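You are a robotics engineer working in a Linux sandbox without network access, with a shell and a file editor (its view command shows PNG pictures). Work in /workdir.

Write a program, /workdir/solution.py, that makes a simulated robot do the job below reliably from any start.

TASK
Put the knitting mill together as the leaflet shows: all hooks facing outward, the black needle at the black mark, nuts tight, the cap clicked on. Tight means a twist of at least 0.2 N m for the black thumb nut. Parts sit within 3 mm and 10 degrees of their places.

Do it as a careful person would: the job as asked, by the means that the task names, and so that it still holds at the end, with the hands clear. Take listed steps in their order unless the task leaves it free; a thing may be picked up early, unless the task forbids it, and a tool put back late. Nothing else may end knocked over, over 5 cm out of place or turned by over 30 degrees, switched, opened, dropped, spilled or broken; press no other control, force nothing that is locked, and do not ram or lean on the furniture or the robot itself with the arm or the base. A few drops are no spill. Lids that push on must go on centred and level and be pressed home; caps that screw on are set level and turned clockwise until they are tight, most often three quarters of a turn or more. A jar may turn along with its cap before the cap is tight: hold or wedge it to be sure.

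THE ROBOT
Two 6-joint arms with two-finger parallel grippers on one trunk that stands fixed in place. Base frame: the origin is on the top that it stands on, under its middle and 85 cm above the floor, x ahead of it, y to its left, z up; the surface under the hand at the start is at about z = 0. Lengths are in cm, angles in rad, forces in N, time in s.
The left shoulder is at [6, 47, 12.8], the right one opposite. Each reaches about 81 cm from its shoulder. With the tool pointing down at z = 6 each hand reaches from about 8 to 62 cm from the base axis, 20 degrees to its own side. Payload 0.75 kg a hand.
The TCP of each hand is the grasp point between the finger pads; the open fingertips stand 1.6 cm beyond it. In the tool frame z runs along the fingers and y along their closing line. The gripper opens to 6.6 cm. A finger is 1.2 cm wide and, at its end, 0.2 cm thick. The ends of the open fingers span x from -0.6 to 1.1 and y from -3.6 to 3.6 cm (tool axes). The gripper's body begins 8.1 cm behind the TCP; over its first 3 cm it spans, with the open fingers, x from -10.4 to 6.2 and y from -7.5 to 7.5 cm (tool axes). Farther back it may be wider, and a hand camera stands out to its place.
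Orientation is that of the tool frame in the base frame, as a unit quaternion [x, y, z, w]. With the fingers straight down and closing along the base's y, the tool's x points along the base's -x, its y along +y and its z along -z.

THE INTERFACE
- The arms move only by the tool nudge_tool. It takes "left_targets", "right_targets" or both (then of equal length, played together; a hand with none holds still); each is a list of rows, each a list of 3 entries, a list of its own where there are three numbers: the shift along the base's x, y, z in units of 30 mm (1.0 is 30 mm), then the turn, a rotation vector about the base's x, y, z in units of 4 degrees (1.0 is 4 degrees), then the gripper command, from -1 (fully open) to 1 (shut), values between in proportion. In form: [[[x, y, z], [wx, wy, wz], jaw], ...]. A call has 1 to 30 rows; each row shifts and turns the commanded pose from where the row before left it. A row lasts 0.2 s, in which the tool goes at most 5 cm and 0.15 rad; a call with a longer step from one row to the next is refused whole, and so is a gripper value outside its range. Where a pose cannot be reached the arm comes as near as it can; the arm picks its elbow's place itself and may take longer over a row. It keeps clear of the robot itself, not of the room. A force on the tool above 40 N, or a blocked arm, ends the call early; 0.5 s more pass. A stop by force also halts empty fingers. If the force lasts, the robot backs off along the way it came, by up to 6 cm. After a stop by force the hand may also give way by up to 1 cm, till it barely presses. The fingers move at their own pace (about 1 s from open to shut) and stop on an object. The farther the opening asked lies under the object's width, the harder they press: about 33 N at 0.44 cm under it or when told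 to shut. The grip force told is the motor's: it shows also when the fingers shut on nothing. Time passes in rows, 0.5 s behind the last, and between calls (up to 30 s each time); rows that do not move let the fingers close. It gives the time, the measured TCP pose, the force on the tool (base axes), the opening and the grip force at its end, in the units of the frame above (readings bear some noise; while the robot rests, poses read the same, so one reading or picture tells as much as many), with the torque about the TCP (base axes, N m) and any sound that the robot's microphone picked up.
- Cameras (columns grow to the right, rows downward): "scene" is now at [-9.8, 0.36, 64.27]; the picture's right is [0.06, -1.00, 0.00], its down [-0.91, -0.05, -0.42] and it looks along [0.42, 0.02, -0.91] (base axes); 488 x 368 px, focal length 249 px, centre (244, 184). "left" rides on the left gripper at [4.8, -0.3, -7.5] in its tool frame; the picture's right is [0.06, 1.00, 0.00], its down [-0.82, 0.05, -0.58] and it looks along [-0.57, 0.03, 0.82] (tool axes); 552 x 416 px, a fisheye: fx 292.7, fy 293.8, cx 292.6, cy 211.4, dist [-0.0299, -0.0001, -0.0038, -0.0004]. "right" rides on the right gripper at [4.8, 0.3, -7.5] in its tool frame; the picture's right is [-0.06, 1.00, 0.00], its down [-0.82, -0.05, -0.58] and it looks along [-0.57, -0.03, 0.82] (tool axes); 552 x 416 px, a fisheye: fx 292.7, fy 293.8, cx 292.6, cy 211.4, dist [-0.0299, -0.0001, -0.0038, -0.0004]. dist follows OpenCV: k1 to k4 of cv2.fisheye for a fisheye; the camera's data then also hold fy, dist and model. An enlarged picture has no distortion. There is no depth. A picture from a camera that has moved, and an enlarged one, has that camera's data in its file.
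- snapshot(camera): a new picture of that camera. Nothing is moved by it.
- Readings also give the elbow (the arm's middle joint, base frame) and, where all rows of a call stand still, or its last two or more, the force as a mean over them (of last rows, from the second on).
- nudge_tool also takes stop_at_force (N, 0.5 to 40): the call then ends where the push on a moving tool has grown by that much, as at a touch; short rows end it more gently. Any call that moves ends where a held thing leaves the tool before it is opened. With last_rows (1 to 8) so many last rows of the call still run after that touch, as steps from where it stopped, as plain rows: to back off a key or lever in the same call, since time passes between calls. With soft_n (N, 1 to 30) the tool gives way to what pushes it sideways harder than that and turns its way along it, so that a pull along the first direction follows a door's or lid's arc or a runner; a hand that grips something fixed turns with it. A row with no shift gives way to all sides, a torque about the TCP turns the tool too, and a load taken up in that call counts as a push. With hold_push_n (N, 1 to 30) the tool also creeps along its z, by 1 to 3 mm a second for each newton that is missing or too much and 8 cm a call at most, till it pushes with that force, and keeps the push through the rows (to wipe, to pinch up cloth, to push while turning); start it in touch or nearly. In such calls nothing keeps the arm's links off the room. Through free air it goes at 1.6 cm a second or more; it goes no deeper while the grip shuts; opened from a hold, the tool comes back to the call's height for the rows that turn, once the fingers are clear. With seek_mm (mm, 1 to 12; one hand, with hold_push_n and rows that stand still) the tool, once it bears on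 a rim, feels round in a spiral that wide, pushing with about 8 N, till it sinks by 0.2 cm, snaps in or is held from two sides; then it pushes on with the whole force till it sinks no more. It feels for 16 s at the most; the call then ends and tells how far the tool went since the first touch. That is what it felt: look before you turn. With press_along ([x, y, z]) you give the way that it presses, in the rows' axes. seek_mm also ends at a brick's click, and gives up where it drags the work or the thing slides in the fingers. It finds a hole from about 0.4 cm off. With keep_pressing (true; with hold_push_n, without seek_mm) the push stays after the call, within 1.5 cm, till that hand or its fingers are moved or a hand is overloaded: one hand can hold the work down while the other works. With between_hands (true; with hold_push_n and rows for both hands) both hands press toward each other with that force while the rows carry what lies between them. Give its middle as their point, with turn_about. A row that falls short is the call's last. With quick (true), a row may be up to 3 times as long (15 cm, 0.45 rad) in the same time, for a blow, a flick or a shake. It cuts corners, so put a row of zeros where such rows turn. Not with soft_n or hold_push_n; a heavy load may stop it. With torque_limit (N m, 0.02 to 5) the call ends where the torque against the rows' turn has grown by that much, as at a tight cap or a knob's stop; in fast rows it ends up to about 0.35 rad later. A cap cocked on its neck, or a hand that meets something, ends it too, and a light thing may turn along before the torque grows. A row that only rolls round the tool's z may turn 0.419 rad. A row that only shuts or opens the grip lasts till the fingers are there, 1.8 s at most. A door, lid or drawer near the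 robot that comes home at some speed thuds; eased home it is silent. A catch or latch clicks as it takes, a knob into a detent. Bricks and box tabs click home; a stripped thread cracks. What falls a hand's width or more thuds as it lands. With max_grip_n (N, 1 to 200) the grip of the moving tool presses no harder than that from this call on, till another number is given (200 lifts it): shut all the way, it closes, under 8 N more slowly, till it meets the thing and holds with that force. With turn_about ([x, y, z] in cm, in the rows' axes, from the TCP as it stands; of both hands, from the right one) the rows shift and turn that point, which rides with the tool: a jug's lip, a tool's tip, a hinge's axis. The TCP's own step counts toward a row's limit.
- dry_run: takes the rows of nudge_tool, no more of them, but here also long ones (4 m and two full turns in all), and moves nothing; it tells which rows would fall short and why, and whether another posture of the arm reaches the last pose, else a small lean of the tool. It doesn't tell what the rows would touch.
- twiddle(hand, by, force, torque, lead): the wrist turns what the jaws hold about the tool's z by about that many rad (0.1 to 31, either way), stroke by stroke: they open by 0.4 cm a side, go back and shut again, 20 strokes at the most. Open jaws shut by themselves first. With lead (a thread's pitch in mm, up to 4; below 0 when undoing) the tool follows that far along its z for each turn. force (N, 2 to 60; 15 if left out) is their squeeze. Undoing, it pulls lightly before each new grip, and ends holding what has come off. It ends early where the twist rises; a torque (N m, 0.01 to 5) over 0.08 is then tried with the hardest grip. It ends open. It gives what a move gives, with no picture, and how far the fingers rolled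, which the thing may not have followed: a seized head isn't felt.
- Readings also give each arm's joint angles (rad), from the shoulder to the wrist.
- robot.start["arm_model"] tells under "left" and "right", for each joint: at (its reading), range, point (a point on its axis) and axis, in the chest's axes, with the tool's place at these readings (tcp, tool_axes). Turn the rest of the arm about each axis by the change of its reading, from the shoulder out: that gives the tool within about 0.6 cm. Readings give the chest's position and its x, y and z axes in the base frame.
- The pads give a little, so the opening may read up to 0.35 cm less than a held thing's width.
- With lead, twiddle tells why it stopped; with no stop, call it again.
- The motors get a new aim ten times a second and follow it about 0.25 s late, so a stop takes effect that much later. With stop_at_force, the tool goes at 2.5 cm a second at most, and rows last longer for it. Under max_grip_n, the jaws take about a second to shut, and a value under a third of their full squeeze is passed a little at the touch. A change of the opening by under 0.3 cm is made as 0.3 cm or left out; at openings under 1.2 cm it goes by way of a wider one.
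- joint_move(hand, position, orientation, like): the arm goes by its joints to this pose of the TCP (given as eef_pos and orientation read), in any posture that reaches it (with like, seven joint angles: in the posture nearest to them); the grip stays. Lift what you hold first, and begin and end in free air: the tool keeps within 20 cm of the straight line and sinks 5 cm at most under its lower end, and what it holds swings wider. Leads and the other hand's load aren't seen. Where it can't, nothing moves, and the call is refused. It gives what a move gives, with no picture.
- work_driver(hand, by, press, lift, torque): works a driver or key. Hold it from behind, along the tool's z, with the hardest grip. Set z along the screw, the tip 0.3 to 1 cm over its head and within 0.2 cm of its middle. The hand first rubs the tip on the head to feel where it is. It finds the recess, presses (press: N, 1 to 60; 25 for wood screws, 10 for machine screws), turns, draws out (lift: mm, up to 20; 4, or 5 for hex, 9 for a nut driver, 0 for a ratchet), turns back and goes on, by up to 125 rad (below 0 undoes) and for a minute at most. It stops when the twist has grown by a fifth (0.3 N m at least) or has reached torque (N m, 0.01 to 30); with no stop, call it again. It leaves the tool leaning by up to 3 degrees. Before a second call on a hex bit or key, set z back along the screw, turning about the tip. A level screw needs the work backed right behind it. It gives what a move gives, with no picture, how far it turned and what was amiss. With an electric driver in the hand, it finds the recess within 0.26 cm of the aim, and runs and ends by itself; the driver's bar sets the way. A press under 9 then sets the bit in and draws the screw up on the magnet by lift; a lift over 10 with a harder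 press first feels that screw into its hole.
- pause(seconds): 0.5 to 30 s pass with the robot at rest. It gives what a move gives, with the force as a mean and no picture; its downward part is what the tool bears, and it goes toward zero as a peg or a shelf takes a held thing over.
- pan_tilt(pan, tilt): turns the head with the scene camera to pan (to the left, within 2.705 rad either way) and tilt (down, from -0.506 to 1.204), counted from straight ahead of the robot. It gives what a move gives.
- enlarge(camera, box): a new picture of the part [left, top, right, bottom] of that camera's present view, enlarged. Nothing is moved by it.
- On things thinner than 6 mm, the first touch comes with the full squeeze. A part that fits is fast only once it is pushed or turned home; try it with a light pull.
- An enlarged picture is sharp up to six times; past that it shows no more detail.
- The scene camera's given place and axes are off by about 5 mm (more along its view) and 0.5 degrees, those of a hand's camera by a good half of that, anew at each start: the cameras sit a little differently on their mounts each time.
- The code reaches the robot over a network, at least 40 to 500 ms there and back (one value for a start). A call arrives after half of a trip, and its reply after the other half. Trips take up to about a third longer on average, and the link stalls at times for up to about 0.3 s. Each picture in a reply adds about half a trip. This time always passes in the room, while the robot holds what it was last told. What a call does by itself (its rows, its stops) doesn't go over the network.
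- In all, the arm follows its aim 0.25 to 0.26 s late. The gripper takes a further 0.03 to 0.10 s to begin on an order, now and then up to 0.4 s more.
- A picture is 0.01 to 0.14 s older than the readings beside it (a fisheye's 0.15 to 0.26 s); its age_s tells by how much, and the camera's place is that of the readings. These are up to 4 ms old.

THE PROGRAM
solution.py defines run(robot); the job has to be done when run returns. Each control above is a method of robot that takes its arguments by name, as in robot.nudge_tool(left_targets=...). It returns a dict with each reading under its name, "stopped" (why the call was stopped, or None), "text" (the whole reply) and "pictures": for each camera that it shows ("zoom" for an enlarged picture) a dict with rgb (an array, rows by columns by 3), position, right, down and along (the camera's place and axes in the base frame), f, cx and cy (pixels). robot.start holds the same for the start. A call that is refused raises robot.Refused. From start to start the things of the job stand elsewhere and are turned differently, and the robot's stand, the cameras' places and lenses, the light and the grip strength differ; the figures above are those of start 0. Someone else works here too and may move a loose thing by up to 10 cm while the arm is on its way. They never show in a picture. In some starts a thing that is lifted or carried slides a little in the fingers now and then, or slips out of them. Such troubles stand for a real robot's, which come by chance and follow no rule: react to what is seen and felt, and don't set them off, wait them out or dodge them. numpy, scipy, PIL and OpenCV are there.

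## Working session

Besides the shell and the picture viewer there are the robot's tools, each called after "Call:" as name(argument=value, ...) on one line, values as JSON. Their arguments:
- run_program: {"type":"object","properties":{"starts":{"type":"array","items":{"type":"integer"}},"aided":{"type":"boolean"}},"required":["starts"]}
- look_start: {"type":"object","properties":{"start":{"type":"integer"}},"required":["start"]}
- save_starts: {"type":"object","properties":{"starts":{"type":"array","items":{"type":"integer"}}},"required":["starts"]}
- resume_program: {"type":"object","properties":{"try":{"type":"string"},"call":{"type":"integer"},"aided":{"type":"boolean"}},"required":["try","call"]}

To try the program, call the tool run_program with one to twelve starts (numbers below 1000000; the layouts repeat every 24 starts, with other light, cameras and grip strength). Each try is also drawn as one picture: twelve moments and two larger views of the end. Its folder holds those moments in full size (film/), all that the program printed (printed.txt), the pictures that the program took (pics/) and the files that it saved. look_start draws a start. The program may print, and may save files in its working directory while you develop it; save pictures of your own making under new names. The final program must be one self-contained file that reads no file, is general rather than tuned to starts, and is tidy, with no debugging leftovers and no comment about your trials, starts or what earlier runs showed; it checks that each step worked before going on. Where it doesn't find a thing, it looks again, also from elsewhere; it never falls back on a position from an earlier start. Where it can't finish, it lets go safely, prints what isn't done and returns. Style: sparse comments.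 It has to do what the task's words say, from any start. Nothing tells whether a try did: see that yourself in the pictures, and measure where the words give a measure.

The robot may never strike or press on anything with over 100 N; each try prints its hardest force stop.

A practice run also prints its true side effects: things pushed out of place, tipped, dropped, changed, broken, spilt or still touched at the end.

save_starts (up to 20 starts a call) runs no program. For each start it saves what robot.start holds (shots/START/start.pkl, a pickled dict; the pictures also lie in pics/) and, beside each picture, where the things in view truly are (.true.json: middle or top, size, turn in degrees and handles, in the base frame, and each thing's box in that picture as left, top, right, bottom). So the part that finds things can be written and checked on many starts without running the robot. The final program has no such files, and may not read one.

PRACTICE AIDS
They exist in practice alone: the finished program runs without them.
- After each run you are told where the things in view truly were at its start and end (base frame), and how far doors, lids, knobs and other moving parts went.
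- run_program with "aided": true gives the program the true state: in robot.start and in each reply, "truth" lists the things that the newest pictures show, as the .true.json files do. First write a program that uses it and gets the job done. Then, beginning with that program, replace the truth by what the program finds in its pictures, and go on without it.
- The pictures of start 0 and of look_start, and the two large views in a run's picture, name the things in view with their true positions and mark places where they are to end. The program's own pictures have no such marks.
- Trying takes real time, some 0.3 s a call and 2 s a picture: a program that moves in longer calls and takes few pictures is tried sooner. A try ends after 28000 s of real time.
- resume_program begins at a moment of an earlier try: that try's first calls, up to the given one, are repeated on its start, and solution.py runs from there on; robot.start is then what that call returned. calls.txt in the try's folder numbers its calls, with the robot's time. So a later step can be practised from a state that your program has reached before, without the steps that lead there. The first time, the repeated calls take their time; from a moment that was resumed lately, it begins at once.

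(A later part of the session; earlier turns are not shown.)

```bash
cd /workdir && cat src/e_find.py src/f_bench.py
```

```text
# ---------------------------------------------------------------- finding things

def blobs(mask, least):
    labels, count = ndimage.label(mask)
    found = [np.argwhere(labels[s] == i + 1)[:, ::-1] + (s[1].start, s[0].start)
             for i, s in enumerate(ndimage.find_objects(labels))]
    return sorted((b for b in found if len(b) >= least), key=len, reverse=True)


def circle(P):
    fit = np.linalg.lstsq(np.c_[2 * P[:, :2], np.ones(len(P))], (P[:, :2] ** 2).sum(1), rcond=None)[0]
    return fit[:2], float(np.sqrt(abs(fit[2] + fit[:2] @ fit[:2])))


def spot_drum(view, yaw):
    """The mill's pose from the slots in a view, turned by less than 15 degrees from yaw."""
    light = cv2.GaussianBlur(view.rgb.min(2), (0, 0), 0.7)
    top = SLOTS[0][2, 3]
    best = []
    for level in np.percentile(light, 98.5) * np.array([0.85, 0.75, 0.65]):
        white = (light > level) & (likeness("white", view.rgb) > 0.2)
        for ring in blobs(white, 400)[:5]:
            mask = np.zeros_like(white)
            mask[ring[:, 1], ring[:, 0]] = True
            spots = []
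            for b in blobs(ndimage.binary_fill_holes(mask) & ~mask, 6):
                size = np.ptp(view.on_plane(b, top), axis=0).max()
                if 0.3 < size < 1.4 and light[b[:, 1], b[:, 0]].mean() < 0.8 * level:
                    spots.append(b.mean(0))
            while len(spots) > max(5, len(best)):
                P = view.on_plane(np.array(spots), top)
                middle, radius = circle(P)
                off = abs(np.linalg.norm(P[:, :2] - middle, axis=1) - radius)
                if off.max() < 0.25 and 4 < radius < 5.7:
                    best = spots
                    break
                spots.pop(off.argmax())
    if not best:
        return None
    P = view.on_plane(np.array(best), top)
    middle = circle(P)[0]
    angles = np.arctan2(*(P[:, :2] - middle).T[::-1]) - yaw
    twist = np.angle(np.exp(12j * angles).sum()) / 12
    slots = np.array([SLOTS[k % 12][:3, 3] for k in np.round((angles - twist) / (30 * DEG)).astype(int)])
    guess = pose([*middle, 0], rot(Z * (yaw + twist)))
    prior = np.linalg.cholesky(spread(2, 5)).T * 0.3
    d = least_squares(lambda d: np.r_[(view.project(put(moved(guess, d), slots)) - best).ravel(), prior @ d],
                      np.zeros(6), loss="soft_l1", f_scale=0.3).x
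    return moved(guess, d)


class Patch:
    """A square of a view, thinned out, on which poses of a part are tried."""

    def __init__(self, view, part, middle, others):
        half = 1.25 * part.radius * view.scale(middle)
        steps = np.linspace(-half, half, 64)
        uv = (view.project(middle) + np.stack(np.meshgrid(steps, steps), -1)).reshape(-1, 2)
        self.view, self.part, self.uv = view, part, uv[view.shows(uv, 0)]
        self.eye, self.rays = view.T[:3, 3], view.rays(self.uv)
        self.behind, known = cast(view.hands + list(others), self.eye, self.rays)
        x, y = self.uv.round().astype(int).T
        self.open = {colour: np.where(known == "hole", "black", known) != colour for colour in part.colours}
        self.seen = {colour: view.mask(colour)[y, x] * self.open[colour] for colour in part.colours}
        self.faint = dict(self.seen)
        if part is BLUE:  # washed-out blue counts too, except before the board and the clamp ring
            self.faint["blue"] = np.where(np.isin(known, ("", "teal")), self.seen["blue"], view.mask("bluish")[y, x])

    def drawn(self, T):
        depth, colours = cast([(self.part.shape, T)], self.eye, self.rays)
        return {c: (colours == c) & (depth < self.behind) & self.open[c] for c in self.seen}

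    def overlap(self, T):
        drawn = self.drawn(T)
        shared = sum(self.seen[c] @ drawn[c] for c in drawn)
        return shared / (sum(self.seen[c].sum() + drawn[c].sum() for c in drawn) - shared + 1)

    def cover(self, T):
        drawn = self.drawn(T)
        return sum(self.faint[c] @ drawn[c] for c in drawn) / (sum(d.sum() for d in drawn.values()) + 1)

    def rated(self, T, floor, uv):
        """The overlap and pose of the part, turned as T, when it rests at that height and shows about uv."""
        T = raised(T, floor - put(T, self.part.corners)[:, 2].min())
        middle = put(T, self.part.middle)
        goal = self.view.on_plane(uv, middle[2])
        T = moved(T, goal - middle)
        for _ in range(2):
            drawn = self.drawn(T)[self.part.colours[0]]
            if drawn.any():
                T = moved(T, goal - self.view.on_plane(self.uv[drawn].mean(0), middle[2]))
        return self.overlap(T), T


def candidates(view, part, others, least=0.2, leans=(15, 30)):
    """Rough poses, the likeliest first, from blobs of the part's colour and size within the work area."""
    found, places, mask = [], [], view.mask(part.colours[0])
    for blob in blobs(ndimage.binary_closing(mask > 0.5, iterations=2), 5)[:40] + blobs(mask > 0.7, 8)[:20]:
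        blob = blob[::len(blob) // 600 + 1]
        depth, known = cast(view.hands + others, view.T[:3, 3], view.rays(blob))
        under = np.maximum(view.T[2, 3] + view.rays(blob)[:, 2] * depth, BOARD)
        new = np.where(known == "hole", "black", known) != part.colours[0]
        if new.sum() < 4:
            continue
        blob, floor = blob[new], np.percentile(under[new], 30)
        P = view.on_plane(blob, floor + 1)
        (x, y), radius = cv2.minEnclosingCircle(P[:, :2].astype(np.float32))
        if (not (0.3 < radius / part.radius < 1.7 and -8 < x < 55 and abs(y) < 55)
                or any(np.hypot(x - u, y - v) < 0.7 * r for u, v, r in places)):
            continue
        places.append((x, y, radius))
        patch, uv = Patch(view, part, np.array([x, y, floor + 1]), others), blob.mean(0)
        tried = [(*patch.rated(spin(yaw * DEG) @ rest, floor, uv), (way, yaw // 90))
                 for way, rest in enumerate(part.rests) for yaw in np.arange(0, part.yaws(rest) or 1, 12)]
        score, flat, _ = max(tried, key=lambda t: t[0])
        if score < 0.55 and part.radius > 3:
            tried += [(*patch.rated(pose(R=rot(radial(way * DEG) * lean * DEG)) @ flat, floor, uv), "leaning")
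                      for lean in leans for way in range(0, 360, 30)]
        tried.sort(key=lambda t: -t[0])
        rivals = [T for i, (score, T, kind) in enumerate(tried)
                  if i < 3 or (score > 0.8 * tried[0][0] and all(t[2] != kind for t in tried[:i]))]
        found.append((tried[0][0], rivals))
    return [poses for score, poses in sorted(found, key=lambda f: -f[0]) if score > least]


def best_fit(views, part, starts, prior, others, guess=None):
    """The fit, from any of the starts, that agrees best with the edges and colours; it gets a score."""
    middle = put(starts[0], part.middle)
    patch = Patch(views[0], part, middle, others)
    reach = np.clip(0.25 * views[0].scale(middle), 4, 12)
    fits = [Fit(views, part.shape, T if guess is None else guess, prior, others,
                (1.5 * reach, reach, 0.5 * reach + 1, 2.5, 2), T) for T in starts]
    for fit in fits:
        fit.score, fit.cover = 0.6 * patch.overlap(fit.T) + 0.4 * min(1, fit.share / 0.75), patch.cover(fit.T)
    return max(fits, key=lambda fit: fit.score)


GRID = np.arange(-55, 55, 0.25)


def from_above(view, z):
    """Points of a level plane and their colours."""
    ground = np.stack(np.meshgrid(GRID, GRID, [z], indexing="ij"), -1)[:, :, 0]
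    return ground, view.sample(view.project(ground))


def spot_board(view, mill):
    """The grey board that the mill stands on."""
    ground, rgb = from_above(view, BOARD)
    ground = ground[::2, ::2]
    grey = (rgb[..., 0] < 1.15 * rgb[..., 2])[::2, ::2] & (likeness("teal", rgb[::2, ::2]) < 0.5)
    eye = view.T[:3, 3]
    hidden = np.isfinite(cast([(MILL, mill)], eye, unit(ground.reshape(-1, 3) - eye))[0]).reshape(grey.shape)
    labels = ndimage.label(ndimage.binary_opening(grey & ~ndimage.binary_dilation(hidden), iterations=2))[0]
    near = labels[ndimage.binary_dilation(hidden, iterations=5)]
    P = put(inv(mill), ground[np.isin(labels, near[near > 0]) | (hidden & (near.max() == 0))])
    low, high = np.percentile(P, (0.2, 99.8), axis=0) + [[-0.6], [0.6]]
    return [Solid(box((low[0], high[0]), (low[1], high[1]), (0, BOARD)), "board", step=0.3, traced=False)]


def spot_holders(view, board, mill):
    """Rough poses of the wooden racks on the board, and of the wooden block with its dark hole."""
    ground, rgb = from_above(view, BOARD + 2)
    wood, light = likeness("wood", rgb), rgb.max(2)
    local = put(inv(mill), ground)
    free = (board[0].inset(local) > 1) & (MILL[1].inset(local) < -1)
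    best, turn = np.zeros(wood.shape), np.zeros(wood.shape)
    u, v = np.meshgrid(*[np.arange(-42, 43) * 0.25] * 2, indexing="ij")
    for angle in np.arange(-90, 90, 3) * DEG:
        across, along = u * np.cos(angle) + v * np.sin(angle), v * np.cos(angle) - u * np.sin(angle)
        kernels = ((abs(across - at) < half) & (abs(along) < 10.4) for at, half in ((0, 1.2), (-2.6, 0.6), (2.6, 0.6)))
        bar, left, right = (cv2.filter2D(wood, -1, k / k.sum()) for k in kernels)
        score = (bar - np.maximum(left, right)) * free
        turn[score > best] = angle
        best = np.maximum(best, score)
    racks = []
    while best.max() > 0.3 and len(racks) < 3:
        at = np.unravel_index(best.argmax(), best.shape)
        racks.append(pose(ground[at] - 2 * Z, rot(Z * turn[at])))
        free &= (abs(put(inv(racks[-1]), ground))[..., :2] > [4, 19]).any(-1)
        best *= free
    rim = np.pad(np.zeros((7, 7)), 1, constant_values=1 / 32)
    score = free * cv2.filter2D(wood, -1, rim) * (1 - cv2.blur(light, (3, 3)) / cv2.filter2D(light + 0.01, -1, rim))
    return racks, pose(ground.reshape(-1, 3)[score.argmax()] - 2 * Z, mill[:3, :3]) if score.max() > 0.2 else None


def read_rack(view, guess):
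    """A rack's exact pose with the needles that stand in it."""

    def shanks(T, heights):
        points = box((-0.2, 0.2), (-0.1, 0.1), heights)
        rgb = np.array([view.sample(view.project(put(T, points + Y * at))[None]).mean((0, 1))
                        for y in RACK_HOLES for at in (y, y - 1.8 * np.sign(y))])
        red, _, blue = (rgb[::2] / np.median(rgb[rgb[:, 0] >= np.median(rgb[:, 0])], axis=0)).T
        return np.maximum(blue - red, 1 - red), blue

    def needles(T):
        away = spin(np.pi * (T[0, 0] > 0))
        return [(BLUE if blue > 0.75 else BLACK, T @ pose([0, y, 0]) @ away)
                for y, contrast, blue in zip(RACK_HOLES, *shanks(T, (3.8, 4.2, 4.6))) if contrast > 0.3]

    rack = max((guess @ pose([x, y, 0]) for x in (0, -0.3, 0.3) for y in np.arange(-1.8, 1.8, 0.1)),
               key=lambda T: shanks(T, (2.0, 2.3))[0].sum())
    shape = RACK + [Solid(put(inv(rack) @ T, box((-0.4, 0.4), (-0.3, 0.3), (2, 5))), part.colours[0], step=0.08)
                    for part, T in needles(rack)]
    fit = Fit([view], shape, rack, spread([0.5, 0.5, 0.03], [0.1, 0.1, 2]), reaches=(7, 4, 2.5, 2))
    return fit, needles(fit.T)


# ---------------------------------------------------------------- the bench

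class Piece:
    """A part on the bench; its holder is a rack, the mill or an arm."""

    def __init__(self, part, T, holder=None):
        self.part, self.T, self.holder = part, T, holder
        self.seat, self.sits, self.home, self.turned = None, False, False, 0.0

    @property
    def middle(self):
        return put(self.T, self.part.middle)


class Bench:
    """The robot with what it knows of the things before it."""

    def __init__(self, robot):
        self.robot, self.sounds = robot, []
        self.arms = Arm(robot, "left", self.sounds), Arm(robot, "right", self.sounds)
        self.mill, self.head_error, self.wide, self.board = None, np.eye(4), None, None
        self.holders, self.pieces, self.tried, self.parked, self.gain = [], [], [], set(), np.ones(3)

    def things(self, but=None, mill=True):
        return ([(MILL, self.mill)] * mill + self.holders
                + [(piece.part.shape, piece.T) for piece in self.pieces if piece is not but])

    def obstacles(self, but=None):
        edges = [put(T, s.edges[:, 0]) for shape, T in self.things(but) + [self.board] for s in shape]
        return np.concatenate(edges + [put(self.mill, DRUM_TOP)])

    def ground(self, P):
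        (board,), T = self.board
        return np.where(MILL[1].inset(put(inv(self.mill), P)) > 0, DECK, BOARD * (board.inset(put(inv(T), P)) > 0))

    def scene(self, around=None, zoom=3.0):
        if around is None:
            view = self.wide = View(self.robot.snapshot(camera="scene")["pictures"]["scene"], self.gain)
        else:
            view = View(self.robot.enlarge(camera="scene", box=self.wide.box(around, zoom))["pictures"]["zoom"], self.gain)
        view.T = self.head_error @ view.T
        keep(view, "scene")  #D
        return view

    def balance(self, view):
        """The gains that give the board its usual colour in a view."""
        P = np.array([(x, y, BOARD) for x in np.arange(-9, 8, 0.5) for y in np.arange(-22, 22, 0.5)])
        P = put(self.mill, P[MILL[1].inset(P) < -1.5])
        rgb = view.sample(view.project(P[view.clear(P, self.things())])[None])[0]
        rgb = rgb[(np.ptp(rgb, axis=1) < 0.45 * rgb.max(1)) & (rgb.max(1) < 0.97)]
        return GREY / np.median(rgb / rgb[:, 1:2], axis=0) if len(rgb) > 50 else np.ones(3)

    def park(self, *arms):
        for arm in arms:
            if arm not in self.parked:
                up = arm.aloft(arm.true(), max(arm.true()[2, 3], 19))
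                arm.fly(*[up] * (up is not None), hand_pose([26, 32 * arm.sign, 26]))
                self.parked.add(arm)

    def route(self, arm, start, end, load=None, but=None):
        """Poses that lead over everything between two poses, with load as points in the tool's frame."""
        P = self.obstacles(but)
        run = end[:2, 3] - start[:2, 3]
        share = np.clip((P[:, :2] - start[:2, 3]) @ run / (run @ run + 1e-6), 0, 1)
        aside = np.linalg.norm(P[:, :2] - start[:2, 3] - share[:, None] * run, axis=1)
        body = np.concatenate([s.corners for s in fingers(OPEN) + PALM] + [load] * (load is not None))
        top = P[aside < 15, 2].max(initial=BOARD) + 1.5
        ways = [arm.aloft(T, max(T[2, 3], top - (body @ T[2, :3]).min())) for T in (start, end)]
        if any(T is None for T in ways):
            raise Trouble(f"the {arm.side} hand cannot rise high enough")
        return ways + [end]

    def travel(self, arm, end, load=None, but=None):
        self.park(*(other for other in self.arms if other is not arm))
        self.parked.discard(arm)
        arm.fly(*self.route(arm, arm.true(), end, load, but))

    def bases(self):
        """Rough poses of the pink base in a new picture from the head."""
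        wide = self.scene()
        for blob in blobs(ndimage.binary_closing(wide.mask("pink") > 0.5, iterations=2), 300)[:3]:
            (x, y), sides, angle = cv2.minAreaRect(wide.on_plane(blob, DECK)[:, :2].astype(np.float32))
            if 14 < min(sides) < 22 and 20 < max(sides) < 30:
                yield pose([x, y, 0], rot(Z * (angle + 90 * (sides[0] > sides[1])) * DEG))

    def find_mill(self):
        for arm in self.arms:
            up = arm.aloft(arm.true(), min(arm.true()[2, 3] + 7, 39))
            arm.fly(up, arm.aloft(hand_pose([33, 30 * arm.sign, 0]), min(up[2, 3], 37)))
            self.park(arm)
        for pan, down in ((0, 1.15), (0, 0.95), (0.6, 1.1), (-0.6, 1.1)):
            self.robot.pan_tilt(pan=pan, tilt=down)
            for base in self.bases():
                view = self.scene(put(base, 4 * Z), 3.2)
                guess = spot_drum(view, heading(base[:3, 0]))
                if guess is None:
                    continue
                guess = min((guess, guess @ spin(np.pi)), key=lambda T: view.sample(view.project(put(T, MARK))[None]).mean())
                fit = Fit([view], MILL, guess, spread(1.5, 0.7), reaches=(6, 4, 2.5, 2))
                if fit.share > 0.3:
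                    self.mill = level(fit.T)
                    self.head_error = self.mill @ inv(fit.T)
                    self.wide.T = self.head_error @ self.wide.T
                    self.gain = self.balance(self.wide)
                    self.scene()
                    return
        raise Trouble("the mill's base is not to be seen")

    def track_mill(self):
        """Follows the mill, with all that sits on it, if it has shifted."""
        self.park(*self.arms)
        riders, back = [piece for piece in self.pieces if piece.holder is MILL], inv(self.mill)
        for base in [self.mill, *self.bases()]:
            base = base @ spin(np.pi * (base[:3, 0] @ self.mill[:3, 0] < 0))
            fit = Fit([self.scene(put(base, 4 * Z), 3.2)], MILL, base, spread([0.5, 0.5, 0.01], [0.02, 0.02, 2]),
                      [(piece.part.shape, base @ back @ piece.T) for piece in riders], (9, 6, 4, 2.5, 2))
            say("  track %.2f" % fit.share, rel(self.mill, fit.T))  #D
            if fit.share > 0.3:
                self.mill = level(fit.T)
                for piece in riders:
                    piece.T = self.mill @ back @ piece.T
                return
        raise Trouble("the mill's base is not to be seen")

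    def review(self):
        """Forgets the pieces that the head's camera no longer shows on the mill."""
        view = self.scene(put(self.mill, 5 * Z), 3.5)
        for piece in [piece for piece in self.pieces if piece.holder is MILL]:
            fit = best_fit([view], piece.part, [piece.T], spread(0.12, 1.5), self.things(piece))
            say("  review", piece.part.name, "%.2f %.2f" % (fit.cover, fit.score), wrel(piece.T, fit.T))  #D
            if fit.cover < (0.25 if "black" in piece.part.colours else 0.1 if piece.part is BLUE else 0.05):
                self.pieces.remove(piece)

    def missing(self, part):
        return sum(seat.part is part for seat in SEATS) - sum(piece.part is part for piece in self.pieces)

    def survey(self):
        """Notes the board, its holders and every loose part that the head's camera shows."""
        self.board = spot_board(self.wide, self.mill), self.mill
        racks, block = spot_holders(self.wide, self.board[0], self.mill)
        self.holders = [(BLOCK, block)] * (block is not None)
        self.pieces = [piece for piece in self.pieces if piece.holder is MILL]
        for guess in racks:
            fit, needles = read_rack(self.scene(put(guess, 3 * Z), 4), guess)
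            say("  rack %.2f" % fit.share, fit.T[:2, 3], "".join(p.name[2] for p, _ in needles))  #D
            if fit.share > 0.12:
                self.holders.append((RACK, fit.T))
                self.pieces += [Piece(part, T, RACK) for part, T in needles]
        for part in (YELLOW, TEAL, CRANK, RED, ORANGE, GREEN, THUMB_NUT, BLACK, BLUE):
            if self.missing(part) > 0:
                self.spot(self.wide, self.scene, part, self.missing(part))
        for p in self.pieces: p.holder is None and say(p.part.name, rel(self.mill @ pose([-24, 0, 0]), p.T))  #D

    def search(self, part):
        """Looks for a part more closely, and then from the hands."""
        self.park(*self.arms)
        for x, y in itertools.product((24, 4, 42), (0, 22, -22, 42, -42)):
            if self.spot(self.scene([x, y, BOARD], 3.5), self.scene, part, 1):
                return True
        for arm, (x, y, yaw) in itertools.product(self.arms, ((26, 20, -90), (18, 6, -45), (36, 6, -135), (12, 22, -90))):
            self.travel(arm, hand_pose([x, y * arm.sign, 19], yaw * arm.sign))
            if self.spot(arm.look(), arm.look, part, 1):
                return True
        return False

    def spot(self, view, enlarge, part, wanted):
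        """Adds the pieces of a kind that a view shows, each checked in an enlargement."""
        found = 0
        for rough in candidates(view, part, self.things(), 0.05, ())[:wanted + 4]:
            middle = put(rough[0], part.middle)
            close = enlarge(middle, np.clip(110 / part.radius / view.scale(middle), 1.4, 6))
            for starts in candidates(close, part, self.things())[:2]:
                fit = self.fit_loose(close, part, starts, self.things())
                say("  spot", part.name, "%.2f" % fit.score, put(fit.T, part.middle))  #D
                if fit.score > 0.62 and found < wanted and close.shows(close.project(put(fit.T, part.corners))).mean() > 0.7:
                    self.pieces.append(Piece(part, self.set_down(close, part, fit.T, self.things(), 25).T))
                    found += 1
            if found == wanted:
                break
        return found

    def fit_loose(self, view, part, starts, others, shift=1.0):
        def prior(T):
            return spread([shift, shift, 0.5], [3, 3, 10 if part.yaws(T) else 0.1], pivot=T[:3, :3] @ part.middle)

        return max((best_fit([view], part, [T], prior(T), others) for T in starts), key=lambda fit: fit.score)

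    def set_down(self, view, part, T, others, doubt):
        """Fits a part again as one that lies flat, if it lies on one level and leans by less than doubt degrees."""
        P = put(T, part.corners)
        levels = self.ground(P[P[:, 2] < P[:, 2].min() + 0.45 + 0.1 * part.radius])
        rest = max(part.rests, key=lambda rest: rest[2, :3] @ T[2, :3])
        free = self.fit_loose(view, part, [T], others, 0.3)
        corners, ray = put(free.T, part.corners), put(free.T, part.middle) - view.T[:3, 3]
        free.T = moved(free.T, ray / ray[2] * max(0, np.percentile(self.ground(corners) - corners[:, 2], 90)))
        if abs(levels - np.median(levels)).mean() > 0.1 or rest[2, :3] @ T[2, :3] < np.cos(doubt * DEG):
            return free
        flat = spin(heading(T[:3, 0]) - heading(rest[:3, 0])) @ raised(rest, np.median(levels) - BOARD)
        middle = view.on_plane(view.project(put(T, part.middle)), put(flat, part.middle)[2])
        flat = moved(flat, middle - put(flat, part.middle))
        prior = spread([0.5, 0.5, 0.05], [0.7, 0.7, 5 if part.yaws(flat) else 0.1], pivot=flat[:3, :3] @ part.middle)
        fit = best_fit([view], part, [flat], prior, others)
        return fit if fit.score > free.score - (0.07 if part.radius > 3 else 0.15) else free

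    def see_mill(self, arm, *views, rough=False, learn=True):
        """Sharpens the arm's calibration on the mill in its views; gives the mill's pose as they show it."""
        guess = spot_drum(views[0], heading(self.mill[:3, 0])) if rough else self.mill
        if guess is None:
            return None
        others = self.things(mill=False)
        fit = Fit(views, MILL, guess, spread(1, 3) if rough else spread(0.4, 1.5), others,
                  (4, 2.5, 2) if rough else (9, 6, 4, 2.5, 2))
        say("   mill %.2f n %d" % (fit.share, fit.count), rel(self.mill, fit.T))  #D
        if fit.count < 80 or fit.share < 0.25:
            return None
        if not learn:
            return fit.T
        before = views[0].T
        arm.calibrate(views[0], fit, self.mill)
        for view in views:
            arm.place(view)
        return Fit(views, MILL, self.mill, spread(0.08, 0.15), others, (2.5, 2), views[0].T @ inv(before) @ fit.T).T

    def calibrate(self, arm):
        s, gains = arm.sign, []
        self.parked.discard(arm)
        stands = [((0, 7, 21), -90, 0), ((-2, 4, 18), 0, 0), ((3, 4, 17), -160, 0), ((0, 6, 15), -90, -10),
                  ((-4, 2, 14), 40, 10), ((-10, 22, 16), -60, 20), ((-12, 12, 16), -40, 15)]
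        for (x, y, z), yaw, lean in stands:
            arm.fly(hand_pose(self.mill[:3, 3] + [x, s * y, z], s * yaw, lean))
            view = arm.look()
            if len(gains) < 2:
                arm.see_fingers(view)
            if self.see_mill(arm, view, rough=len(gains) < 3) is not None:
                gains.append(self.balance(view))
            keep(view, "calib", arm)  #D
        self.park(arm)
        if len(gains) < 4:
            raise Trouble(f"the {arm.side} camera does not show the mill well enough")
        arm.gain = arm.gain * np.median(gains, axis=0)
        say("  gain", arm.gain, self.gain)  #D
```

```bash
cd /workdir && cat src/g_plan.py; sed -n 1,220p src/h_work.py
```

```text
# ---------------------------------------------------------------- planning

HOVER = 3.5


class Plan:
    """Which arm takes a piece by which grasp, where it lies and where it goes."""

    def __init__(self, cost, arm, piece, grasp, start, seat, turn):
        self.cost, self.arm, self.piece, self.grasp = cost, arm, piece, grasp
        self.start, self.seat, self.turn = start, seat, turn

    def repeats(self, other):
        off = gap(self.start @ self.grasp.T, other.start @ other.grasp.T)
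        return self.arm is other.arm and norm(off[:3]) < 1 and norm(off[3:]) < 10 * DEG


def room(tool, opening, points):
    """The least gap between the hand and the points."""
    solids = fingers(round(opening, 1)) + PALM
    lowest = min(put(tool, s.corners)[:, 2].min() for s in solids)
    local = put(inv(tool), points[points[:, 2] > lowest])
    gaps = [2.0]
    for solid in solids:
        near = local[((local > solid.corners.min(0) - 1) & (local < solid.corners.max(0) + 1)).all(1)]
        gaps += [-solid.depth(near).max()] if len(near) else []
    return min(gaps)


def stance_cost(bench, arm, tool, opening, rise, points):
    """What speaks against the hand being at a pose and rising from it; infinite if it cannot."""
    if tool[2, 2] > -0.3 or abs(tool[2, 1]) > 0.72:
        return np.inf
    tips = put(tool, np.concatenate([s.corners for s in fingers(round(opening, 1))]))
    palm = put(tool, np.concatenate([s.corners for s in PALM]))
    sunk = (bench.ground(tips) - tips[:, 2]).max()
    if sunk > 0.35 or (palm[:, 2] - bench.ground(palm)).min() < 1.2:
        return np.inf
    gap_left = room(tool, opening, points)
    q = arm.angles(tool) if gap_left > -0.15 else None
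    high = None if q is None else arm.angles(raised(tool, rise))
    if high is None:
        return np.inf
    margin = min((np.minimum(a - arm.limits[:, 0], arm.limits[:, 1] - a)).min() for a in (q, high))
    return (12 * max(0, 0.55 - gap_left) ** 2 + 15 * max(0, 0.1 - gap_left) + 8 * max(0, sunk) + 3 * max(0, 0.15 - margin)
            + 0.15 * abs(q[5]) + 4 * max(0, tool[2, 2] + 0.62) + 8 * tool[2, 1] ** 2 + 0.4 * abs(q[3])
            + 0.04 * max(0, norm(tool[:2, 3] - arm.points[0, :2]) - 42))


def plans(bench, piece, start, seats):
    """All ways to carry a piece from a pose to one of the seats, the best first."""
    part, points, found = piece.part, bench.obstacles(piece), []
    own = np.concatenate([s.edges[:, 0] for s in part.shape])
    near = {seat: points[np.linalg.norm(points - put(T, part.middle), axis=1) < 24]
            for seat, T in [(None, start)] + [(seat, bench.mill @ seat.T) for seat in seats]}
    for grasp, arm in itertools.product(part.grasps, bench.arms):
        if room(grasp.T, grasp.width + grasp.play + 0.3, own) < -0.05 or (grasp.play and seats[0].entry):
            continue
        picks = sorted(((stance_cost(bench, arm, start @ turn @ grasp.T, grasp.opening, HOVER, near[None]), start @ turn)
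                        for turn in part.turns), key=lambda pick: pick[0])
        if picks[0][0] == np.inf:
            continue
        places = [(seat.cost + stance_cost(bench, arm, raised(bench.mill @ seat.T @ turn @ grasp.T, seat.release),
                                           grasp.width + 0.7, seat.entry + seat.lookout + 0.5 - seat.release, near[seat]),
                   seat, turn)
                  for seat in seats for turn in part.turns]
        more, seat, turn = min(places, key=lambda place: place[0])
        found += [Plan(grasp.cost + cost + more, arm, piece, grasp, T, seat, turn)
                  for cost, T in picks[:3] if cost + more < np.inf]
    for plan in found:
        plan.cost += 0.6 * sum(map(plan.repeats, bench.tried))
    return sorted(found, key=lambda plan: plan.cost)


def stands(bench, piece):
    """Where a long part can be stood up for a new grip."""
    if piece.part is GREEN and piece.holder is not MILL:
        socket = SEATS[-1]
        return [Seat(GREEN, socket.T @ key, socket.entry, 0.0, socket.landmark, socket.lookout, cost=2)
                for key in GREEN.keys[1:]]
    if piece.part not in (BLUE, BLACK) or piece.holder is RACK:
        return []
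    holes = [T @ pose([0, y, 0]) for shape, T in bench.holders if shape is RACK for y in RACK_HOLES]
    return [Seat(piece.part, inv(bench.mill) @ T @ key, 2.0, cost=2) for T in holes for key in piece.part.keys
            if all(norm(other.T[:3, 3] - T[:3, 3]) > 1 for other in bench.pieces)]


def free_spots(bench, piece, seat):
    """Places on the board where a piece can be laid so that a second grip gets it to its seat."""
    points = bench.obstacles(piece)
    points = points[points[:, 2] > BOARD + 0.1, :2]
    rest = max(piece.part.rests, key=lambda rest: rest[2, :3] @ piece.T[2, :3])
    if piece.part in (BLUE, BLACK, GREEN) and rest is piece.part.rests[0]:
        return []  # it would topple
    rest = moved(rest, -put(rest, piece.part.middle) * [1, 1, 0])
    spots = []
    for xs, ys in ((range(18, 30), range(18, 30)), (range(18, 30), range(-29, -17)), (range(10, 13), range(-4, 5))):
        free, x, y = max((np.linalg.norm(points - (x, y), axis=1).min(), x, y) for x in xs for y in ys)
        for yaw in range(0, piece.part.yaws(rest) or 1, 45) if free > piece.part.radius else ():
            T = pose([x, y, 0], rot(Z * yaw * DEG)) @ rest
            onward = plans(bench, piece, T, [seat] + stands(bench, piece))
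            spots += [Seat(piece.part, inv(bench.mill) @ T, 0.0, 0.1, cost=3 + plan.cost) for plan in onward[:1]]
    return spots


# ---------------------------------------------------------------- the work

TWISTS = 0.29, 0.27, 0.25, 0.21  # N m beyond the wrist's own friction that count as tight, grip by grip
THREAD = 12 * np.pi  # rad from the thread's start down to the lug
SLACK = 0.25  # cm by which a part may read short of its seat
NUDGES = [(0, 0), (0, 0), *(0.13 * radial(a * DEG)[:2] for a in (0, 180, 90, 270))]


class Fitter(Bench):

    def __init__(self, robot):
        super().__init__(robot)
        self.plan, self.gripped, self.held = None, None, None

    def choose(self, seat):
        """The plan for a seat: straight there if possible, else by way of a stand or a free spot."""
        def loose():
            free = sorted((p for p in self.pieces if p.part is seat.part and p.seat is None), key=lambda p: p.middle[1])
            return [p for p in self.pieces if p.seat is seat] or free

        if not loose() and not self.search(seat.part):
            raise Trouble(f"no {seat.part.name} is to be seen")
        found = []
        for places, limit in ((lambda p: [seat], 2.5), (lambda p: stands(self, p), 6),
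                              (lambda p: free_spots(self, p, seat), np.inf)):
            for piece in loose():
                seats = places(piece)
                found = sorted(found + (plans(self, piece, piece.T, seats) if seats else []), key=lambda plan: plan.cost)
                while found and found[0].cost < limit:
                    plan = found.pop(0)
                    tool = plan.start @ plan.grasp.T
                    plan.arm.jaw = plan.grasp.opening
                    if tool[0, 3] > 16 or not plan.arm.meets_robot(*self.route(plan.arm, plan.arm.true(), tool)):
                        self.tried.append(plan)
                        return plan
                    say("  meets robot")  #D
        raise Trouble(f"no grip is found for the {seat.part.name}")

    def close_look(self, arm, part, T, also=()):
        view = arm.look(np.concatenate([put(T, part.corners), *also]), 3.5)
        keep(view, part.name, arm, T0=T, mill=self.mill)  #D
        return view

    def standing(self, view, piece, starts, prior):
        """Fits a piece in its hole, turned if it clearly is; on the mill a needle's hook is too faint to tell."""
        part, others = piece.part, self.things(piece)
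        fit = best_fit([view], part, starts, prior, others)
        keys = part.keys[1:] if part is GREEN or piece.holder is RACK else []
        rivals = [best_fit([view], part, [fit.T @ key], prior, others) for key in keys]
        say("   margin", [round(float(fit.score - r.score), 2) for r in rivals])  #D
        return max([fit] + rivals, key=lambda rival: rival.score + 0.05 * (rival is fit))

    def inspect(self, arm, piece, T):
        """Where the hand's camera shows a piece that should lie at T."""
        part, others = piece.part, self.things(piece)
        view = self.close_look(arm, part, T)
        if piece.holder is RACK:
            fit = self.standing(view, piece, [T], spread([0.12, 0.12, 0.05], [0.7, 0.7, 2], pivot=6 * Z))
        elif piece.holder is MILL:
            fit = self.standing(view, piece, [T], spread([0.08, 0.08, 0.05], [2.5, 2.5, 2], pivot=Z))
        else:
            fit = self.fit_loose(view, part, [T], others, 0.5)
            if fit.score < 0.88 and part.radius > 3:
                middle = pose(put(T, part.middle))
                leaning = [moved(middle, np.r_[0, 0, 0, radial(a * DEG) * 20 * DEG]) @ inv(middle) @ T for a in range(0, 360, 60)]
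                rival = self.fit_loose(view, part, leaning, others, 0.5)
                say("  leaning %.2f against %.2f" % (rival.score, fit.score))  #D
                fit = rival if rival.score > fit.score + 0.05 else fit
            fit = self.set_down(view, part, fit.T, others, 8 if part.radius > 3 else 25)
            for starts in candidates(view, part, others)[:1] if fit.score < 0.8 else ():
                rival = self.set_down(view, part, self.fit_loose(view, part, starts, others).T, others, 25)
                say("  rival %.2f against %.2f" % (rival.score, fit.score))  #D
                rival.T = min((rival.T @ turn for turn in part.turns), key=lambda S: norm(gap(T, S)))
                fit = rival if rival.score > max(fit.score + 0.05, 0.62) else fit
        say("  inspect %.2f %.2f %.2f" % (fit.score, fit.share, fit.cover), wrel(T, fit.T))  #D
        if fit.score < 0.4 and not (piece.holder and fit.cover > 0.25 and fit.share > 0.3):
            self.pieces.remove(piece)
            raise Trouble(f"the {part.name} is not where it was")
        return fit.T

    def take(self, plan):
        """Grips and lifts the piece; tells whether it lay as planned."""
        arm, piece, grasp = plan.arm, plan.piece, plan.grasp
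        self.travel(arm, raised(plan.start @ grasp.T, HOVER))
        piece.T = self.inspect(arm, piece, plan.start)
        off, tool = gap(plan.start, piece.T), piece.T @ grasp.T
        if (norm(off[:2]) > 0.8 or norm(off[3:5]) > 8 * DEG or abs(off[5]) > 20 * DEG
                or not arm.reaches(tool, raised(tool, HOVER))):
            return False
        plan.start = piece.T
        arm.sink(raised(tool, 0.6), 0.9, 0.12, tries=3)
        arm.go(tool, speed=0.5, free=False, still=2)
        say("  at grasp", wrel(tool, arm.true()))  #D
        if arm.true()[2, 3] > tool[2, 3] + 0.35:
            raise Trouble(f"the fingers did not get round the {piece.part.name}")
        width = arm.grip(0, 200)
        say("  width", width, wrel(tool, arm.true()))  #D
        if not grasp.width - 0.4 < width < grasp.width + grasp.play + 0.3:
            raise Trouble(f"the {piece.part.name} was missed")
        centre = pose(grasp.centre)
        nominal = inv(grasp.T) @ centre
        self.gripped = moved(nominal, gap(nominal, inv(arm.true()) @ piece.T @ centre) * [1, 0, 1, 0, 1, 0]) @ inv(centre)
        piece.holder, piece.seat, self.plan, self.held = arm, None, plan, self.gripped
        arm.go(raised(tool, 2.6), speed=0.6, free=False)
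        self.still_held()
        return True

    def still_held(self):
        if self.plan.arm.width < self.plan.grasp.width - 0.45:
            raise Trouble(f"the {self.plan.piece.part.name} slipped from the fingers")

    def see_held(self, plan, view):
        """Measures the piece's pose in the hand: as it was gripped, unless it has clearly slid."""
        piece, tool = plan.piece, plan.arm.true()
        T, others = tool @ self.gripped, self.things(piece)
        lever, swivel = T[:3, :3] @ plan.grasp.centre, 5 if piece.part in (YELLOW, THUMB_NUT) else 1.2
        pivot = pose(T[:3, 3] + lever, tool[:3, :3])
        slides = [pivot @ pose([x, 0, z], rot(Y * a * DEG)) @ inv(pivot) @ T
                  for x, z, a in ((0, 0, 0), (0, 0.4, 0), (0.3, 0, 0), (-0.3, 0, 0), (0, 0, 7), (0, 0, -7))]
        fit = best_fit([view], piece.part, [T], spread([0.1, 0.06, 0.1], [0.5, 2, swivel], tool, lever), others)
        slid = best_fit([view], piece.part, slides, spread([0.3, 0.06, 0.4], [0.5, 7, swivel], tool, lever), others, T)
        say("  in hand %.2f %.2f" % (fit.score, fit.share), rel(T, fit.T), "slid %.2f" % slid.score, rel(T, slid.T), "width", plan.arm.width)  #D
        if slid.score > fit.score + 0.08:
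            fit, self.gripped = slid, inv(tool) @ slid.T
        piece.T, self.held = fit.T, inv(tool) @ fit.T

    def aim(self, plan):
        """Looks at the mill and at what the hand holds; gives the pose that the piece is to get."""
        arm, piece, seat = plan.arm, plan.piece, plan.seat
        self.still_held()
        views = [arm.look()]
        keep(views[0], "wide", arm, mill=self.mill, T0=arm.true() @ self.held)  #D
        if piece.part not in (YELLOW, TEAL):
            mouth = put(self.mill @ seat.T, disc(1.6, seat.entry, seat.entry, 8))
            views.append(self.close_look(arm, piece.part, arm.true() @ self.held, [mouth]))
        piece.T = arm.true() @ self.held
        mill = self.see_mill(arm, *views)
        self.see_held(plan, views[-1])
        if seat.T[2, 3] < BOARD + 1:
            return self.mill @ seat.T @ plan.turn
        if mill is None or norm(gap(self.mill @ seat.T, mill @ seat.T)[:3]) > 0.7:
            raise Trouble("the mill is not where it was")
        if seat.landmark is not None:
            shape, T = seat.landmark
            shift, clarity = align(views[-1], shape, mill @ T, [(piece.part.shape, piece.T)])
            say("   landmark %.2f" % clarity, shift * 10)  #D
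            keep(views[-1], "landmark", arm, T0=piece.T, mill=mill, seat=piece.part.name, L=mill @ T)  #D
            mill = moved(mill, shift * (clarity > 1.15))
        return mill @ seat.T @ plan.turn

    def lower(self, arm, end, start, stop):
        """Takes the held piece down by stages between two heights over the end; gives the height that it got to."""
        above, firm = np.inf, self.plan.piece.part is not YELLOW  # a fingertip would wedge between that ring and the drum
        for height in [*np.arange(start, stop + 0.3, -1.1), *(stop - 0.3 * np.arange(4))]:
            ran = arm.go(raised(end, height) @ inv(self.held), speed=0.5, free=False, still=2)
            before, above = above, (arm.true() @ self.held)[2, 3] - end[2, 3]
            say("   lower %.2f" % height, wrel(end, arm.true() @ self.held), arm.reply[arm.side + "_wrist_force"], sounds(arm))  #D
            stuck = not ran or (above - height > 0.45 and before - above < 0.15)
            if stuck or (above < stop + SLACK and (height < stop or not firm)):
                break
        self.still_held()
        return above

    def wiggle(self, arm, end, above, stop):
        """Works a piece on that has caught part way; drawn up, it would jam and lift the mill."""
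        back = heading(gap(arm.true() @ self.held, end))
        for turn, way in itertools.product((0, 0.6, -0.6), (0, 90, -90, 180)):
            aside = moved(end, np.r_[0.1 * radial(back + way * DEG), 0, 0, turn * DEG])
            say("  wiggle", turn, way)  #D
            arm.go(raised(aside, above + 0.15) @ inv(self.held), speed=0.5, free=False, still=2)
            above = self.lower(arm, aside, above - 0.35, stop)
            if above < stop + SLACK:
                return True
        return False

    def insert(self, plan):
        """Brings the held piece into its seat; gives its pose there and whether it was felt to get down."""
        arm, seat, part = plan.arm, plan.seat, plan.piece.part
        end = self.mill @ seat.T @ plan.turn
        self.travel(arm, raised(end, seat.entry + seat.lookout) @ inv(self.held), put(self.held, part.corners), plan.piece)
        for nudge in NUDGES:
            end = moved(self.aim(plan), nudge)
            if part is THUMB_NUT and (tilt(plan.piece.T) > 5 * DEG or norm(self.held[:2, 3]) > 0.3):
                raise Trouble("the nut sits askew in the fingers")
            points = put(self.held, [-7 * X, 7 * X] if part is TEAL else [0 * X])
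            arm.sink(raised(end, seat.entry + 0.3) @ inv(self.held), 0.5, 0.06, points)
            above = self.lower(arm, end, seat.entry - 0.25, seat.release)
            if above < seat.release + SLACK:
                return end, True
            if above < seat.entry - 0.4:
                return end, self.wiggle(arm, end, above, seat.release)
            keep(arm.look(put(end, disc(1, seat.entry, seat.entry, 8)), 3), "stuck", arm, T0=arm.true() @ self.held, mill=end @ inv(seat.T @ plan.turn))  #D
            arm.go(raised(end, seat.entry + seat.lookout + 0.4) @ inv(self.held), speed=0.8, free=False, still=3)
        raise Trouble(f"the {part.name} does not go in")

    def let_go(self, arm):
        tool = arm.true()
        arm.ease()
        arm.grip(min(OPEN, arm.width + 0.85))
        back = tool @ pose(-HOVER * Z)
        if arm.reaches(back):
            arm.go(back, speed=1.0, free=False, still=2)

    def clicked(self):
        return self.sounds[-1:] == ["snap"]

    def click_on(self, arm, piece):
        """Presses on the cap with the shut fingers, harder by steps, until it is heard to snap on."""
        points = self.obstacles(piece)
        turn = min(RED.turns, key=lambda turn: stance_cost(self, arm, piece.T @ turn @ PRESS, 0, HOVER, points))
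        for _ in range(3):
            if self.clicked():
                return
            arm.jaw = 2.5
            self.travel(arm, raised(piece.T @ turn @ PRESS, 2.0), but=piece)
            self.see_mill(arm, arm.look())
            seen = self.check(arm, piece)
            tool = moved(piece.T @ turn @ PRESS, gap(piece.T, seen)[:2])
            arm.grip(0)
            arm.sink(raised(tool, 0.5), 0.5, 0.08)
```

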